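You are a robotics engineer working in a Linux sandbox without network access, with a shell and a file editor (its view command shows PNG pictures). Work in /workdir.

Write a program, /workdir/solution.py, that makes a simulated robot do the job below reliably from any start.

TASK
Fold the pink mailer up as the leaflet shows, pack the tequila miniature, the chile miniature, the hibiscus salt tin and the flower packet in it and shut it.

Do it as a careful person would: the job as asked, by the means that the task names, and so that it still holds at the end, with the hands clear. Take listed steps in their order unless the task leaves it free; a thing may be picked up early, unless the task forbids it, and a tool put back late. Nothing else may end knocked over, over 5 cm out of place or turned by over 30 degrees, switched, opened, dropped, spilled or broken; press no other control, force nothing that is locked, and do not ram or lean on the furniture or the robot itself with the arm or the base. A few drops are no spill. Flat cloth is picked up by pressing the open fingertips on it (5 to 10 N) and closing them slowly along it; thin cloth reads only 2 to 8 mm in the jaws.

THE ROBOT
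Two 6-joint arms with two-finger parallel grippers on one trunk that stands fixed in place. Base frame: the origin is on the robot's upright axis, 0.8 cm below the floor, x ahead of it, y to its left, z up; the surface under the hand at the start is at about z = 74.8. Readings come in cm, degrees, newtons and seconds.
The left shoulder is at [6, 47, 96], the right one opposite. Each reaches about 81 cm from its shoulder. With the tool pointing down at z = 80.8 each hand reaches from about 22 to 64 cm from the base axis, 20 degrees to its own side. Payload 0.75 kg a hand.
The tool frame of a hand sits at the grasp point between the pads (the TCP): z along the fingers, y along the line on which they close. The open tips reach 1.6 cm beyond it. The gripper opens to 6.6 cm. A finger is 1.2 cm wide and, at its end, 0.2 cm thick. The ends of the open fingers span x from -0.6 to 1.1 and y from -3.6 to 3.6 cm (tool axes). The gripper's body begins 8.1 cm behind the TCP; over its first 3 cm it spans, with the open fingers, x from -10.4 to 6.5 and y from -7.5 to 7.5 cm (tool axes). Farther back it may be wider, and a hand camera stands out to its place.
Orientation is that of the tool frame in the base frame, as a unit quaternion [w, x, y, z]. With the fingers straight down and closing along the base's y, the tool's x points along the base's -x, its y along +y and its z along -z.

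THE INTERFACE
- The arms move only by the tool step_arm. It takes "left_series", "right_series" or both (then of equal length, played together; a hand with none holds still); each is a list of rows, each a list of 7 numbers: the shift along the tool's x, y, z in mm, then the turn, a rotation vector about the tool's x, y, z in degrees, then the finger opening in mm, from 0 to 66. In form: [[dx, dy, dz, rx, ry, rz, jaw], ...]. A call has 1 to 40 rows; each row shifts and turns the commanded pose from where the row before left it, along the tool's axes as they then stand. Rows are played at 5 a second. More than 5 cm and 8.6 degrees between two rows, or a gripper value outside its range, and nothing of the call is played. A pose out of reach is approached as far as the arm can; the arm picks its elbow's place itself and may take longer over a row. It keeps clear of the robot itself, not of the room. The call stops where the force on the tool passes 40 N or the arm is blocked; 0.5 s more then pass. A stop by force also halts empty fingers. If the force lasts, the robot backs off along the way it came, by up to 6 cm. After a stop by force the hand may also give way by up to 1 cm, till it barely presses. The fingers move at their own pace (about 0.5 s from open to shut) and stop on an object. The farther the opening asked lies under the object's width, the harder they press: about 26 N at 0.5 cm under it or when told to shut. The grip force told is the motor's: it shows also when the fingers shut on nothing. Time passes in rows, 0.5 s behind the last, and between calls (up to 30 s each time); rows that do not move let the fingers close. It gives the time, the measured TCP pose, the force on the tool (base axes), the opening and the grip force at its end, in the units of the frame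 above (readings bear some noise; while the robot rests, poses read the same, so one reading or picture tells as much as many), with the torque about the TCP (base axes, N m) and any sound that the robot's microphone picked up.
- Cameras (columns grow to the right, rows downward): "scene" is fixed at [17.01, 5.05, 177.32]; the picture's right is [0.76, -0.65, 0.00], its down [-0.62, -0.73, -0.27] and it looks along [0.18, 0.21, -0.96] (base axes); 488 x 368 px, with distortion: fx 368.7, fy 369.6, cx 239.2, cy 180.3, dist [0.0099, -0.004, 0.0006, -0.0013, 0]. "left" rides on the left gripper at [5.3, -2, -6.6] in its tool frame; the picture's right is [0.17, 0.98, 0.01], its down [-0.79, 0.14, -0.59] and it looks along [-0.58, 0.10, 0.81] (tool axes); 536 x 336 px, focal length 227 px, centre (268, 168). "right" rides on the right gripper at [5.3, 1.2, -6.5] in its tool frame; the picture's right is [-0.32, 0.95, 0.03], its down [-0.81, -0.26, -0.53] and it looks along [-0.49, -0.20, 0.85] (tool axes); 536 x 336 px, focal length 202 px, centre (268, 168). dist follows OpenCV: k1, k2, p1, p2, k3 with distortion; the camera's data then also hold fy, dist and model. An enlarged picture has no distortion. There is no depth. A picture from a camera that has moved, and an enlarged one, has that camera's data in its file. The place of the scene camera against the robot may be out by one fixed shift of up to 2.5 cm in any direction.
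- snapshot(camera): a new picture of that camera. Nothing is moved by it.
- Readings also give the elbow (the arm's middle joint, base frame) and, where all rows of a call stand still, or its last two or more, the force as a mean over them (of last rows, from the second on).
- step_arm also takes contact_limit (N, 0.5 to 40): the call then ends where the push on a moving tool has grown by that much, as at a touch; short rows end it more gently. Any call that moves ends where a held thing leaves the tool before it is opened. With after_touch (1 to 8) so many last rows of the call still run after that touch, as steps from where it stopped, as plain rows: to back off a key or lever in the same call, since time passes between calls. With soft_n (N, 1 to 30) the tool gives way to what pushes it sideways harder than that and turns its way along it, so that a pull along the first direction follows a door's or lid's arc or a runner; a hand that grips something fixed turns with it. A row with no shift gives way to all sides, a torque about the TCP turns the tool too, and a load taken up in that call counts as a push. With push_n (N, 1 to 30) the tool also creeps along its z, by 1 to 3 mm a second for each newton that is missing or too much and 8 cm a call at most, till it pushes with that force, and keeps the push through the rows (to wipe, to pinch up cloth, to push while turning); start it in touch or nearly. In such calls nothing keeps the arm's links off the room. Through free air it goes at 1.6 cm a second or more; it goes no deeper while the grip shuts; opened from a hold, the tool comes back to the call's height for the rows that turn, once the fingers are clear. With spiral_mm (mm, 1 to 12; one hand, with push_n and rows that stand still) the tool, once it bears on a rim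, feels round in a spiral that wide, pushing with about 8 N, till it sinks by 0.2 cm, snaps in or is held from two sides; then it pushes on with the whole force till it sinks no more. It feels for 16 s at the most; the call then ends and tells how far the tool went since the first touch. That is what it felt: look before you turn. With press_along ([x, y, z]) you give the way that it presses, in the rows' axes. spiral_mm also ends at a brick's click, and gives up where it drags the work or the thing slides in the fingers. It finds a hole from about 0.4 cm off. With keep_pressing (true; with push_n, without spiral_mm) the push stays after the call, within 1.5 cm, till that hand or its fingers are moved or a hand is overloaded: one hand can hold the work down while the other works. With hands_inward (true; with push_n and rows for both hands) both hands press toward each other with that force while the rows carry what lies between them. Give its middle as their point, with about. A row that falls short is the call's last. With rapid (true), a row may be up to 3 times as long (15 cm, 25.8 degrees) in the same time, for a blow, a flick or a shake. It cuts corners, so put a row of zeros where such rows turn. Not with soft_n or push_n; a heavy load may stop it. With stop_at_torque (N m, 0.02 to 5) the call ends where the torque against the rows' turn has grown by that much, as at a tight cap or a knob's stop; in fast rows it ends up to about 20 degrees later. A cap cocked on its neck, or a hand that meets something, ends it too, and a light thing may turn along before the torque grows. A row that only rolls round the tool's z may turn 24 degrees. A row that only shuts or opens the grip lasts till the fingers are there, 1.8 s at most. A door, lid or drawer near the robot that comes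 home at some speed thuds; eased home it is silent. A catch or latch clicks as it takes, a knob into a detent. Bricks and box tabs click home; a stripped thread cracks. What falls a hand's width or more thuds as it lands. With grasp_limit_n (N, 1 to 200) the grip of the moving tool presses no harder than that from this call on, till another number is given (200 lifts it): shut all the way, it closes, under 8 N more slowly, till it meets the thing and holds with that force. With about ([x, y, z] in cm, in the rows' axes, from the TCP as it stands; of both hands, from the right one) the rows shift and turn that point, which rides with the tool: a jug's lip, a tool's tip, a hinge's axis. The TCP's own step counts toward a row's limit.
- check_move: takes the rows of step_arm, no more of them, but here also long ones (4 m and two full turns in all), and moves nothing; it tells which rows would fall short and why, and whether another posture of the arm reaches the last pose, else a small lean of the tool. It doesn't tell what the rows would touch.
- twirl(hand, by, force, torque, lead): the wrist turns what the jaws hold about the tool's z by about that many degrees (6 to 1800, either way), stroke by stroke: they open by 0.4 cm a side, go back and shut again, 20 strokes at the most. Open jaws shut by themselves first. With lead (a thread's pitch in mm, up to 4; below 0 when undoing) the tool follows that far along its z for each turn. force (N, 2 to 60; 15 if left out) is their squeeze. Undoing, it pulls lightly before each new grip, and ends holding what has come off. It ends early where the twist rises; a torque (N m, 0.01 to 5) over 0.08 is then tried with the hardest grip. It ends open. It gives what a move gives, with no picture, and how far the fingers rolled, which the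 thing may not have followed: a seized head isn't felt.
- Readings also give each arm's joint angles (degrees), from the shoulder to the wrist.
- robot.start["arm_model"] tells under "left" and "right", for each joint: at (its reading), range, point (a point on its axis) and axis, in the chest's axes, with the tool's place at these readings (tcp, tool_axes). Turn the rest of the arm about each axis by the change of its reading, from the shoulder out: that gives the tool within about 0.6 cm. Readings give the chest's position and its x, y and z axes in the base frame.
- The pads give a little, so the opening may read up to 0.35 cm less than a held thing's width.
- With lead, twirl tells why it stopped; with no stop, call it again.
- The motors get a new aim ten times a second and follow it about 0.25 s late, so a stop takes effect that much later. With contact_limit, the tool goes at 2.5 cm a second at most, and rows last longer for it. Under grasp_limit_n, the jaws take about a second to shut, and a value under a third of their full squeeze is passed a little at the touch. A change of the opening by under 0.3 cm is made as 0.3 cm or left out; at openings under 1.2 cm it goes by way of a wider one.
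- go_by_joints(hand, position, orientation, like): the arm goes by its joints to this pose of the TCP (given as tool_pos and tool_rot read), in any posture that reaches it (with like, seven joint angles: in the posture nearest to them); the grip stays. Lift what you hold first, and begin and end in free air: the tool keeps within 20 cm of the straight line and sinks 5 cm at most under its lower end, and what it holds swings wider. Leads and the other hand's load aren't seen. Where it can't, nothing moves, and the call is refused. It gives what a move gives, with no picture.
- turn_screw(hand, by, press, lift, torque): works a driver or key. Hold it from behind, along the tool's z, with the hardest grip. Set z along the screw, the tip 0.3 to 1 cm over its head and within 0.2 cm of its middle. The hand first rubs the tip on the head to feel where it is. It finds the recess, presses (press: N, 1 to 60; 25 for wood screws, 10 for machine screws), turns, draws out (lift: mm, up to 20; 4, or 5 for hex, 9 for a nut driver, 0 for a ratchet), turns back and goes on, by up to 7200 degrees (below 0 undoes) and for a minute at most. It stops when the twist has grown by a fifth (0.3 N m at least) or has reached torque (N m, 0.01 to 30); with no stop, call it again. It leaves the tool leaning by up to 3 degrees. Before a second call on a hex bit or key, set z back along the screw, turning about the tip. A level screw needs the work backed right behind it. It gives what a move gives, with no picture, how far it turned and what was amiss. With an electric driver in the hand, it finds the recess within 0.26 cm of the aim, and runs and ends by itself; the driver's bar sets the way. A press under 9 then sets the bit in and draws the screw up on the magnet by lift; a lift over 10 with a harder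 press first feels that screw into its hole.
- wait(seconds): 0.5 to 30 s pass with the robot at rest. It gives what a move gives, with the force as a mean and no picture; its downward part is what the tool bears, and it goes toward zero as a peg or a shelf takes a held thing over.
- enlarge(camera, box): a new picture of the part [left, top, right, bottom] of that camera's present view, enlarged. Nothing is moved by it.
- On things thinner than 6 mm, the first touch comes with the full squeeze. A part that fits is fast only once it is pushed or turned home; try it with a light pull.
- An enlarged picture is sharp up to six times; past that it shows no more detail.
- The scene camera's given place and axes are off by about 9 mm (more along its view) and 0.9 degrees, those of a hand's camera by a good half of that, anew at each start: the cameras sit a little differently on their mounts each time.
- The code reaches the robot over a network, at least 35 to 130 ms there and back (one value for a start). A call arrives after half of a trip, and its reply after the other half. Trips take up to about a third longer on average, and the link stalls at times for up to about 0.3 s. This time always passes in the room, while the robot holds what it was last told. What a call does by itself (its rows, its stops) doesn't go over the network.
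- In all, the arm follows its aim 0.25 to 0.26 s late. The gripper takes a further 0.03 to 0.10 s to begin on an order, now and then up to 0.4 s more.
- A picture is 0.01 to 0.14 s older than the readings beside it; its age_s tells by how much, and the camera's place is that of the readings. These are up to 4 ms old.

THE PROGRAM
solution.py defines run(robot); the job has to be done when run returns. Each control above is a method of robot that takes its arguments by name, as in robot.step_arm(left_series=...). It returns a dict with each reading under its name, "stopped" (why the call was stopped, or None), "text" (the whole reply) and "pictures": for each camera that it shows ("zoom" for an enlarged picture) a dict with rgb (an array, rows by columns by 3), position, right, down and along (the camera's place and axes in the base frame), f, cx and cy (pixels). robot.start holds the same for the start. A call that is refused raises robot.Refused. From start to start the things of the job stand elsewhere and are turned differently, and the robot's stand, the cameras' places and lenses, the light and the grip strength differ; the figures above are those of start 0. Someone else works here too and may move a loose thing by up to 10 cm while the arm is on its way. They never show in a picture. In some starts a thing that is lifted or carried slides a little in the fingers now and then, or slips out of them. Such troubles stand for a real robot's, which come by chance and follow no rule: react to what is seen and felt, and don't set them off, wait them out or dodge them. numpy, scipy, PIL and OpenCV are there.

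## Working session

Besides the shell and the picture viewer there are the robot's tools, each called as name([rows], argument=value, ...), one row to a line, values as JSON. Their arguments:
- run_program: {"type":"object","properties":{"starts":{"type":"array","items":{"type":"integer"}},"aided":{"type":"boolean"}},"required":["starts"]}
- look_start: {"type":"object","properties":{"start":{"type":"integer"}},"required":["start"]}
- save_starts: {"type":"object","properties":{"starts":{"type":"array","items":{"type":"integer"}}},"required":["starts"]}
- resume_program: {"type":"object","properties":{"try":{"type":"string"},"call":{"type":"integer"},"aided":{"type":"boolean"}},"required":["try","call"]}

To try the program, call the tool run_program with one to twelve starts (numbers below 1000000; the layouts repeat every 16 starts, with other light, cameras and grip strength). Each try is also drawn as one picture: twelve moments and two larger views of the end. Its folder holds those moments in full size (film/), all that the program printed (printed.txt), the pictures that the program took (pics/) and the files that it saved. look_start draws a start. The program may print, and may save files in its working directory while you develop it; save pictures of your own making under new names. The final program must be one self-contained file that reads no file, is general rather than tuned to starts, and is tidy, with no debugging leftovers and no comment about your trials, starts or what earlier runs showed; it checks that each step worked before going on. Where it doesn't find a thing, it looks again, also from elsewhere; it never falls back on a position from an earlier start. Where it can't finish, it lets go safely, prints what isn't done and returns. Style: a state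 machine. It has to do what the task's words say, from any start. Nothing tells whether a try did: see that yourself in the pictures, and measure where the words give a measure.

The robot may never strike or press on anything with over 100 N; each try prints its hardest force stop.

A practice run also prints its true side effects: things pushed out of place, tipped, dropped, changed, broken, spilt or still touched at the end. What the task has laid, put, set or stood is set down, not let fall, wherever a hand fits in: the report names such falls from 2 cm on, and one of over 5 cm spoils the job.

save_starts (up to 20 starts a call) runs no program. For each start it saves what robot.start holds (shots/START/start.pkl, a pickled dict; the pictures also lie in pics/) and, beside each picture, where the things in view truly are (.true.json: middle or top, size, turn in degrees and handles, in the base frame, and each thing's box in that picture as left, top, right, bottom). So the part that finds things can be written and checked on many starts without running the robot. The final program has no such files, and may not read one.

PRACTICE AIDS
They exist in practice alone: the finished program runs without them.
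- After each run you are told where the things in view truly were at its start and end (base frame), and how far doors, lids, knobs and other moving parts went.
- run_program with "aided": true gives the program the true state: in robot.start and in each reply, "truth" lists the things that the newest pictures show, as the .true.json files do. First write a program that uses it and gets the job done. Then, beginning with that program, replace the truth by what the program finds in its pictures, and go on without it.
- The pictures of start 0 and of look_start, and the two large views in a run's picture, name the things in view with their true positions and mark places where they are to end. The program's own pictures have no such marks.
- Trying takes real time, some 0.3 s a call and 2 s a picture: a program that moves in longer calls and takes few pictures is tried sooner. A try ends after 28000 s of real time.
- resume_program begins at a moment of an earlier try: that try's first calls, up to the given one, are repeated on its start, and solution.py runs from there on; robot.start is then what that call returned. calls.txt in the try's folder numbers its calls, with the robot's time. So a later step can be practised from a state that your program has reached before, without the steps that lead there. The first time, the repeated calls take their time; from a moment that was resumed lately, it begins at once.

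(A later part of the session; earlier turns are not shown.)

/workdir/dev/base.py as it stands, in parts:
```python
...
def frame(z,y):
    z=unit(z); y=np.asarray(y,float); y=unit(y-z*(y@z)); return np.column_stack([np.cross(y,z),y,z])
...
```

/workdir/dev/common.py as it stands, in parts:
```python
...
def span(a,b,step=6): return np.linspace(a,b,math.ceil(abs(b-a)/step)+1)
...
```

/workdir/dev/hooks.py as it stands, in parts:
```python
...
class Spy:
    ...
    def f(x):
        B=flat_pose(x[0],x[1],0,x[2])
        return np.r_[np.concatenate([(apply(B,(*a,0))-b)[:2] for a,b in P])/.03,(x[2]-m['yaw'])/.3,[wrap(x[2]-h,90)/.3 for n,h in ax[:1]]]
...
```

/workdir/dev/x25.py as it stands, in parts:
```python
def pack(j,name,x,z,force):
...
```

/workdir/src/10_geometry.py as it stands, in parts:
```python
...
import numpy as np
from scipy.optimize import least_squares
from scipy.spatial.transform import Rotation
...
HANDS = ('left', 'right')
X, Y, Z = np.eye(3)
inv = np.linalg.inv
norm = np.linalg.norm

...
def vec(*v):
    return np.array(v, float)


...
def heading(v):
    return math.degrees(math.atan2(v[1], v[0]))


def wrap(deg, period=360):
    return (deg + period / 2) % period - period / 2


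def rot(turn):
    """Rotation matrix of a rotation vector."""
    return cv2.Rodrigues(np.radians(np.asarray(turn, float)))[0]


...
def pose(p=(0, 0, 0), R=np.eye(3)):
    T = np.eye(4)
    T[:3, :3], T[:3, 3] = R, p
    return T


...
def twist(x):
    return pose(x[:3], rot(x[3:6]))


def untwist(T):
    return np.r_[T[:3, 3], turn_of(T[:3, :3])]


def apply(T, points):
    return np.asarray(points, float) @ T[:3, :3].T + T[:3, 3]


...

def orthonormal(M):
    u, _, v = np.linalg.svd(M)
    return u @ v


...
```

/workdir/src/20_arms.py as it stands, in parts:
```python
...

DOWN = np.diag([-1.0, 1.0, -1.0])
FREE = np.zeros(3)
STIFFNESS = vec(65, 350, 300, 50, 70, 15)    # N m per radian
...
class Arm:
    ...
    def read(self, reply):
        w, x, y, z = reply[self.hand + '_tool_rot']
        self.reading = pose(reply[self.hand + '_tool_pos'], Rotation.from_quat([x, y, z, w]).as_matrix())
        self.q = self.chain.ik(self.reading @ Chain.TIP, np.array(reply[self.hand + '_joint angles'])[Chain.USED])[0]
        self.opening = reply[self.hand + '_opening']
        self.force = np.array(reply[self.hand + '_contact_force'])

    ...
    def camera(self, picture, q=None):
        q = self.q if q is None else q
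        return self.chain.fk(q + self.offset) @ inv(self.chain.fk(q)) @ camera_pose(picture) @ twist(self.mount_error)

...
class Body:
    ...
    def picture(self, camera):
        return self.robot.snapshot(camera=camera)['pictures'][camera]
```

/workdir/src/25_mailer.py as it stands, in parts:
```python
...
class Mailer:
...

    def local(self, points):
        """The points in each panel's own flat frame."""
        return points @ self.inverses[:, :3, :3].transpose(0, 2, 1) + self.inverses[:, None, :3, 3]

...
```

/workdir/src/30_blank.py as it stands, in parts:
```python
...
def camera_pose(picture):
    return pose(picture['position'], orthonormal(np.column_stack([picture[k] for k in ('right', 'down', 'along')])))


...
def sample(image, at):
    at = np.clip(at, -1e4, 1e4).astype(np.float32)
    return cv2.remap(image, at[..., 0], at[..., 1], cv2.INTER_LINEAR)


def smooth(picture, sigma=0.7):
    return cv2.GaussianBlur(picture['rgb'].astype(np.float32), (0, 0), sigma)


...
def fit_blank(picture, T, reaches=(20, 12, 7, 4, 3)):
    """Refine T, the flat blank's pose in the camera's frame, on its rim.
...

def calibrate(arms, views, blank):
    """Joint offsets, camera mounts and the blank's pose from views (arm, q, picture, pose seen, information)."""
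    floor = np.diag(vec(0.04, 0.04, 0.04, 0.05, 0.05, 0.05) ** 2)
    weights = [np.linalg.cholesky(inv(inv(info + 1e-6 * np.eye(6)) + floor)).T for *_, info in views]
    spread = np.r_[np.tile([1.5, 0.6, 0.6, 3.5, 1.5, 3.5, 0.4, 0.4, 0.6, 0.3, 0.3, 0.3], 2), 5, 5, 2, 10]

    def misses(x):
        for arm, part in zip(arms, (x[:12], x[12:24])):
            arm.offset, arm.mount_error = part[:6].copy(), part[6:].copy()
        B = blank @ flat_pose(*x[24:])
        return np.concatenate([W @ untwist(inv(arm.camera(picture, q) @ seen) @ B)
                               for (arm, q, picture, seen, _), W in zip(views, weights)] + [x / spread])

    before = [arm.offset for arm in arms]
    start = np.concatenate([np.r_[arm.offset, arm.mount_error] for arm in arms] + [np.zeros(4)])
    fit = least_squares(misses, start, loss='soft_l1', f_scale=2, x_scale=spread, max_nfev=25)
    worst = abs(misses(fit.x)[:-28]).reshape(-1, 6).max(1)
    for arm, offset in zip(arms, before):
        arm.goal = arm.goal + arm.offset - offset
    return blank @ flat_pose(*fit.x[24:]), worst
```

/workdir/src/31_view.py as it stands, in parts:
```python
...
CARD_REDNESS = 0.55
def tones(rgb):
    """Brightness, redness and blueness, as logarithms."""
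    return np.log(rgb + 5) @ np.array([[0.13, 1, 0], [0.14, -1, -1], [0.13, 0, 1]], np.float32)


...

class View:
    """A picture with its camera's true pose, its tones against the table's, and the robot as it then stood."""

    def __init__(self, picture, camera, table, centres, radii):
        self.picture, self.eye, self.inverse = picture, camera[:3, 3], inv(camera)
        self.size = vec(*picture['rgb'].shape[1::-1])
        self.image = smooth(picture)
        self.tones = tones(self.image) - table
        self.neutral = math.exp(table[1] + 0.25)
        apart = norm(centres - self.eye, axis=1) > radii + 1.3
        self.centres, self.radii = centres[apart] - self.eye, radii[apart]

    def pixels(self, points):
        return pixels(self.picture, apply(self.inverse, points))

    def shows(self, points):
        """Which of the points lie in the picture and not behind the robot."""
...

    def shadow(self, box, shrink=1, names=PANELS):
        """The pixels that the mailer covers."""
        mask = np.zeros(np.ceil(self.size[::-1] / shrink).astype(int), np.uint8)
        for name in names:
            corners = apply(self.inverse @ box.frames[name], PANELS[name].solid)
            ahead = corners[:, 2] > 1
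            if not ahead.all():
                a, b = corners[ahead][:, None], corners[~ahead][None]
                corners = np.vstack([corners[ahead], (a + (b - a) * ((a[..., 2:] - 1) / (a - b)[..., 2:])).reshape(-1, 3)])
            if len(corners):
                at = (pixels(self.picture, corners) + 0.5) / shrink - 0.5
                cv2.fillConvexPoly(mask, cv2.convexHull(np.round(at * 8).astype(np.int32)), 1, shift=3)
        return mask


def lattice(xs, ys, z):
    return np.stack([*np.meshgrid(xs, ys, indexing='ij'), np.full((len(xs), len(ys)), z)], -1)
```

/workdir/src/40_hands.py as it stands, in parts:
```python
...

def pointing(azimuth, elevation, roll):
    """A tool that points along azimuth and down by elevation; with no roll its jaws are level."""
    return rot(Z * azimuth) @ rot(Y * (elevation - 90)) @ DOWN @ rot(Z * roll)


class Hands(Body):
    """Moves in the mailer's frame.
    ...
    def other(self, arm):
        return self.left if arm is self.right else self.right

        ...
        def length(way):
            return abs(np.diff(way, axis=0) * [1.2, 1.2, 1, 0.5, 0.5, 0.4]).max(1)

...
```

```bash
cd /workdir && mkdir -p old/v3 && cp -r src dev old/v3/ && python3 - <<'EOF'
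import re
p='src/10_geometry.py'; s=open(p).read()
s=s.replace("from scipy.optimize import least_squares","from scipy.optimize import least_squares, linear_sum_assignment")
s=s.replace('''def rot(turn):''','''def span(a, b, step=6):
    return np.linspace(a, b, math.ceil(abs(b - a) / step) + 1)


def rot(turn):''')
s=s.replace('''def orthonormal(M):''','''def yaw_between(A, B):
    return wrap(heading(B[:3, 0]) - heading(A[:3, 0]))


def glide(A, B, turn, count=16):
    """Level poses from A to B's position that turn by so much on the way."""
    return [pose(A[:3, 3] + (B - A)[:3, 3] * t, rot(Z * turn * t) @ A[:3, :3]) for t in np.linspace(0, 1, count)]


def close(A, B, distance, turn=180):
    return norm((A - B)[:2, 3]) < distance and abs(yaw_between(A, B)) <= turn


def pointing(azimuth, elevation, roll):
    """A tool that points along azimuth and down by elevation; with no roll its jaws are level."""
    return rot(Z * azimuth) @ rot(Y * (elevation - 90)) @ DOWN @ rot(Z * roll)


def lattice(xs, ys, z):
    return np.stack([*np.meshgrid(xs, ys, indexing='ij'), np.full((len(xs), len(ys)), z)], -1)


def orthonormal(M):''')
s=s.replace("X, Y, Z = np.eye(3)\n","X, Y, Z = np.eye(3)\nDOWN = np.diag([-1.0, 1.0, -1.0])\n")
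open(p,'w').write(s)
p='src/20_arms.py'; s=open(p).read(); s=s.replace("DOWN = np.diag([-1.0, 1.0, -1.0])\n",""); open(p,'w').write(s)
p='src/40_hands.py'; s=open(p).read()
s=s.replace('''def pointing(azimuth, elevation, roll):
    """A tool that points along azimuth and down by elevation; with no roll its jaws are level."""
    return rot(Z * azimuth) @ rot(Y * (elevation - 90)) @ DOWN @ rot(Z * roll)


''','')
open(p,'w').write(s)
p='src/31_view.py'; s=open(p).read()
a=s.index('class View:'); b=s.index('    def pixels(self')
s=s[:a]+'''class Eye:
    """A camera at its true pose, with balls that fill the robot as it then stands."""

    def __init__(self, picture, camera, centres, radii):
        self.picture, self.origin, self.inverse = picture, camera[:3, 3], inv(camera)
        self.size = vec(*picture['rgb'].shape[1::-1])
        apart = norm(centres - self.origin, axis=1) > radii + 1.3
        self.centres, self.radii = centres[apart] - self.origin, radii[apart]

'''+s[b:]
s=s.replace('self.eye','self.origin')
s=s.replace('''    def shadow(self''','''    def worth(self, points):
        """How well level things at these points are seen, from 0 to 1."""
        rays = points - self.origin
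        return self.shows(points) * (rays[..., 2] / norm(rays, axis=-1)) ** 4

    def shadow(self''')
s=s[:s.index('def lattice')]+'''class View(Eye):
    """What an eye saw, in tones against the table's."""

    def __init__(self, picture, camera, centres, radii, table):
        super().__init__(picture, camera, centres, radii)
        self.image = smooth(picture)
        self.tones = tones(self.image) - table
        self.neutral = math.exp(table[1] + 0.25)
'''
open(p,'w').write(s)

p='src/30_blank.py'; s=open(p).read()
s=s.replace('''def calibrate(arms, views, blank):
    """Joint offsets, camera mounts and the blank's pose from views (arm, q, picture, pose seen, information)."""
    floor = np.diag(vec(0.04, 0.04, 0.04, 0.05, 0.05, 0.05) ** 2)
    weights = [np.linalg.cholesky(inv(inv(info + 1e-6 * np.eye(6)) + floor)).T for *_, info in views]
''','''def weight_of(information):
    floor = np.diag(vec(0.04, 0.04, 0.04, 0.05, 0.05, 0.05) ** 2)
    return np.linalg.cholesky(inv(inv(information + 1e-6 * np.eye(6)) + floor)).T


def calibrate_camera(picture, camera, blank):
    """The correction of a fixed camera's given pose; camera is a rough guess of its true one."""
    seen, _, information = fit_blank(picture, inv(camera) @ blank)
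    given, W = camera_pose(picture), weight_of(information)
    fit = least_squares(lambda x: np.r_[W @ untwist(inv(given @ twist(x) @ seen) @ blank), x / [1.5, 1.5, 2, 0.6, 0.6, 0.6]], np.zeros(6))
    return given @ twist(fit.x) @ inv(given)


def calibrate_arms(arms, views, blank):
    """Joint offsets, camera mounts and the blank's pose from views (arm, q, picture, pose seen, information)."""
    weights = [weight_of(view[-1]) for view in views]
''')
open(p,'w').write(s)
EOF
cat > src/34_items.py <<'EOF'


# ---------------------------------------------------------------- the things to pack

class Plan:
    """Views laid together on the level of the things' tops, within reach of a frame."""

    def __init__(self, views, frame, reach, step, box):
        self.frame, self.step = frame, step
        self.grid = apply(frame, lattice(*[step * np.arange(-n, n + 1) for n in np.ceil((vec(*reach) + 5.7) / step)], Item.HEIGHT - 0.2))
        sums = np.zeros((*self.grid.shape[:2], 5), np.float32)
        for view in views:
            at, weight = view.pixels(self.grid), view.worth(self.grid)
            seen = sample(view.tones, at)
            if box.holds(frame):
                seen[(abs(seen[..., 1] - CARD_REDNESS) < 0.2) & (abs(seen[..., 2] - 0.15) < 0.15)] = 0
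            else:
                weight *= 1 - sample(cv2.dilate(view.shadow(box), np.ones((5, 5))), at)
            seen[..., 0] -= cv2.GaussianBlur(weight * seen[..., 0], (0, 0), 5 / step) / (cv2.GaussianBlur(weight, (0, 0), 5 / step) + 1e-6)
            sums += weight[..., None] * np.dstack([seen, (seen ** 2).sum(2), np.ones(weight.shape)])
        sums /= sums[..., 4:] + 0.01
        self.image, self.energy, self.weight = sums[..., :3].copy(), sums[..., 3].copy(), sums[..., 4].copy()


class Item:
    """A thing to pack. Its frame lies under its middle, with x along its length.

    Its look is a list of patches (from x, to x, half width or None if round, tones)."""

    HEIGHT = 1.85

    def __init__(self, name, length, width, squeeze, look):
        self.name, self.length, self.width, self.squeeze, self.look = name, length, width, squeeze, look
        self.round = length == width
        self.outline = lattice(*np.outer((length, width), (-0.5, -0.25, 0, 0.25, 0.5)), 0).reshape(-1, 3) * (0.85 if self.round else 1)
        self.place, self.loose, self.stack = None, False, None

    def distances(self, points, place=None):
        local = abs(apply(inv(self.place if place is None else place), points))
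        if self.round:
            local[:, 0], local[:, 1] = norm(local[:, :2], axis=1), 0
        return norm(np.maximum(local - [self.length / 2, self.width / 2, self.HEIGHT], 0), axis=1)

    def grasps(self, lean, cant):
        """Tip poses in its frame; the hand leans away from its camera and is canted to one jaw."""
        return [pose((0, 0, 0.5 + abs(cant) / 40), pointing(turn, 90 - lean, 180) @ rot(X * cant)) for turn in range(0, 360, 30 if self.round else 180)]

    def drawing(self, yaw, step):
        """Its tones from above, and the area that is compared."""
        count = 2 * math.ceil((self.length / 2 + 1.5) / step) + 1
        ticks = (np.arange(3 * count) - (3 * count - 1) / 2) * step / 3
        x, y, _ = (lattice(ticks, ticks, 0) @ rot(Z * yaw)).transpose(2, 0, 1)
        image = np.zeros((*x.shape, 4), np.float32)
        for low, high, half, tone in self.look:
            along = abs(x - (low + high) / 2)
            out = np.hypot(along, y) - (high - low) / 2 if half is None else np.maximum(along - (high - low) / 2, abs(y) - half)
            image[out < 0, :3], image[out < 1.2, 3] = tone, 1
        image = cv2.resize(image, (count, count), interpolation=cv2.INTER_AREA)
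        return image[..., :3].copy(), image[..., 3].copy()

    def matches(self, plan, yaws, allowed=None, count=1):
        """Its likeliest poses on a plan, each with its likeness (1 at best)."""
        maps = []
        for yaw in [0] if self.round else yaws:
            drawing, area = self.drawing(yaw, plan.step)
            own = (drawing ** 2).sum(2)
            both, theirs, shown = (cv2.matchTemplate(a, b, cv2.TM_CCORR) for a, b in ((plan.image, drawing), (plan.energy, area), (plan.weight, own)))
            maps.append((2 * both / (theirs + np.maximum(shown, 0.55 * own.sum()))).ravel())
        half = len(area) // 2
        points = plan.grid[half:-half, half:-half].reshape(-1, 3) - (self.HEIGHT - 0.2) * plan.frame[:3, 2]
        likeness, found = np.max(maps, 0) * (1 if allowed is None else allowed(points)), []
        for _ in range(count):
            i = likeness.argmax()
            yaw = 0 if self.round else yaws[np.argmax(maps, 0)[i]]
            found.append((likeness[i], pose(points[i], plan.frame[:3, :3] @ rot(Z * yaw))))
            likeness[norm(points - points[i], axis=1) < 4.2] = -1
        return found

    def refine(self, views, rough, box):
        return self.matches(Plan(views, rough, (0.8, 0.8), 0.1, box), np.arange(-10, 11, 2))[0]


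YAWS = np.arange(0, 360, 15)


def find_items(items, views, frame, reach, box, allowed=None):
    """A likeness and a pose for each item, no two of them on the same spot."""
    plan = Plan(views, frame, reach, 0.4, box)
    found = sorted(((*match, i) for i, item in enumerate(items) for match in item.matches(plan, YAWS, allowed, len(items))), key=lambda f: -f[0])
    table, poses = np.full((len(items), len(found)), -9.0), {}
    for likeness, place, i in found[::-1]:
        spot = next(k for k, other in enumerate(found) if close(place, other[1], 3.8))
        table[i, spot], poses[i, spot] = likeness, place
    return [items[i].refine(views, poses.get((i, spot), frame), box) for i, spot in zip(*linear_sum_assignment(table, maximize=True))]


def things():
    cap = (2.9, 4.25, 0.75, (-0.08, 0.42, -0.8))
    return [Item('tequila miniature', 8.3, 4.0, 12, [(-4.1, 2.2, 2, (-0.06, 0, 0.03)), (-3.25, 1.45, 1.6, (0.01, -0.44, 0.1)), cap]),
            Item('chile miniature', 8.3, 4.0, 12, [(-4.1, 2.2, 2, (-0.27, 0.5, -0.05)), (-3.25, 1.45, 1.6, (-0.03, 0.48, -0.15)), cap]),
            Item('hibiscus salt tin', 4.85, 4.85, 8, [(-2.4, 2.4, None, (0.29, 0.27, 0.06))]),
            Item('flower packet', 6.4, 4.4, 5, [(-3.2, 3.2, 2.2, (0, 0.95, 0.32)), (-0.6, 1.8, None, (0.25, 0.45, 0.1))])]
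EOF
python3 - <<'EOF'
p='/workdir/src/25_mailer.py'; s=open(p).read()
s=s.replace('''    def local(self, points):''','''    def point(self, name, x, y, z=0):
        """Where a point of the flat blank has come to with its panel, in the mailer's frame."""
        return apply(inv(self.place) @ self.frames[name], (x, y, z))

    def holds(self, place):
        return (abs((inv(self.place) @ place)[:2, 3]) < (9, 5.7)).all()

    def local(self, points):''')
open(p,'w').write(s)
EOF
cat runs/062_*/out.txt | cut -c1-200 | head -40; cat runs/062_*/printed.txt | head; ls runs/062_*
```

```text
[490 786s] 55 113: l [ 0.1 -2.2 10.8] e[-0.4 -0.2 -0. ] r [3.5 5.4 6.9] e[0.1 0.4 0.4] | BW=91 FW=90 LFE=90 LIW=98 LLW=88 LWT=81 LID=56 RFE=90 RIW=97 RLW=88 ROW=90 RWT=82 TF=110 | [34.5, 8.9, 74.4] -9
6.47
[494 788s] 55 113: l [-0.2 -2.8 10.2] e[-0.5  0.3  0.2] r [3.6 5.4 7. ] e[0.1 0.4 0.5] | BW=91 FW=90 LIW=98 LLW=88 LOW=90 LWT=81 LID=55 RFE=90 RIW=97 RLW=88 ROW=90 RWT=82 TF=117 | [34.5, 8.9, 74.4] -9
3.78
[498 790s] 62 113: l [-0.2 -3.4  8.7] e[-0.5  0.  -0.1] r [3.5 5.3 6.8] e[0.1 0.3 0.3] | BW=91 FW=90 LIW=98 LLW=88 LOW=90 LWT=81 LID=66 RIW=97 RLW=88 ROW=90 RWT=82 TF=114 | [34.5, 8.9, 74.4] -94.0 0
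3.74
[502 793s] 69 108: l [-0.1 -4.   7.3] e[-0.4 -0.1 -0.1] r [3.6 5.3 6.7] e[0.1 0.2 0.2] | BW=91 FW=90 LIW=98 LLW=89 LOW=90 LWT=81 LID=74 RIW=97 RLW=89 ROW=90 RWT=82 TF=105 | [34.5, 8.9, 74.4] -94.0 0
3.74
[506 795s] let: l [ 0.2 -6.4  9.6] e[-0.2 -0.3 -0.3] r [3.5 5.1 6.7] e[0.1 0.1 0.2] | BW=91 FW=88 LIW=98 LLW=89 LOW=90 LWT=81 LID=74 RIW=97 RLW=89 ROW=90 RWT=82 TF=101 | [34.3, 8.9, 74.4] -94.0 0
[511 799s] pressed: l [-0.4 -4.7  5.8] e[-0.4 -0.1 -0.2] r [3.5 5.2 6.6] e[0.1 0.  0.1] | BW=91 FW=89 LIW=98 LLW=89 LOW=90 LWT=81 LID=91 RIW=97 RLW=89 ROW=90 RWT=82 TF=89 | [34.3, 8.9, 74.4] -94.0 0
[515 800s] 14: l [-0.4 -4.7  5.8] e[-0.4 -0.2 -0.3] r [3.5 5.2 6.5] e[0.1 0.  0. ] | BW=91 FW=89 LIW=98 LLW=89 LOW=90 LWT=81 LID=91 RIW=97 RLW=89 ROW=90 RWT=82 TF=88 | [34.3, 8.9, 74.4] -94.0 0
[520 812s] up: l [-0.4 -4.7  5.7] e[-0.4 -0.2 -0.3] r [3.6 5.2 8.1] e[ 0.2 -0.  -0.4] | BW=91 FW=89 LIW=98 LLW=89 LOW=90 LWT=81 LID=91 RIW=97 RLW=89 ROW=90 RWT=82 TF=88 | [34.3, 8.9, 74.4] -94.0 0
[524 822s] parked: l [-34.1  -3.3  30.6] e[ 0.4 -0.1  0.1] r [32.4 -7.8 33.7] e[ 0.1 -0.2  0.4] | FW=89 LIW=98 LLW=89 LOW=90 LWT=81 LID=91 RIW=97 RLW=89 ROW=90 RWT=82 TF=88 | [34.3, 8.9, 74.4] -94.0 0
[528 842s] end: l [-34.1  -3.2  30.6] e[ 0.4 -0.1  0.1] r [32.4 -7.8 33.7] e[ 0.1 -0.2  0.4] | FW=89 LIW=98 LLW=89 LOW=90 LWT=81 LID=91 RIW=97 RLW=89 ROW=90 RWT=82 TF=88 | [34.3, 8.9, 74.4] -94.0 0
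=== end at call 528, 842s, cpu 1
calls.txt
ck_528.pkl
film
film.png
log.pkl
mot.pkl
out.txt
pics
printed.txt
solution.py
```

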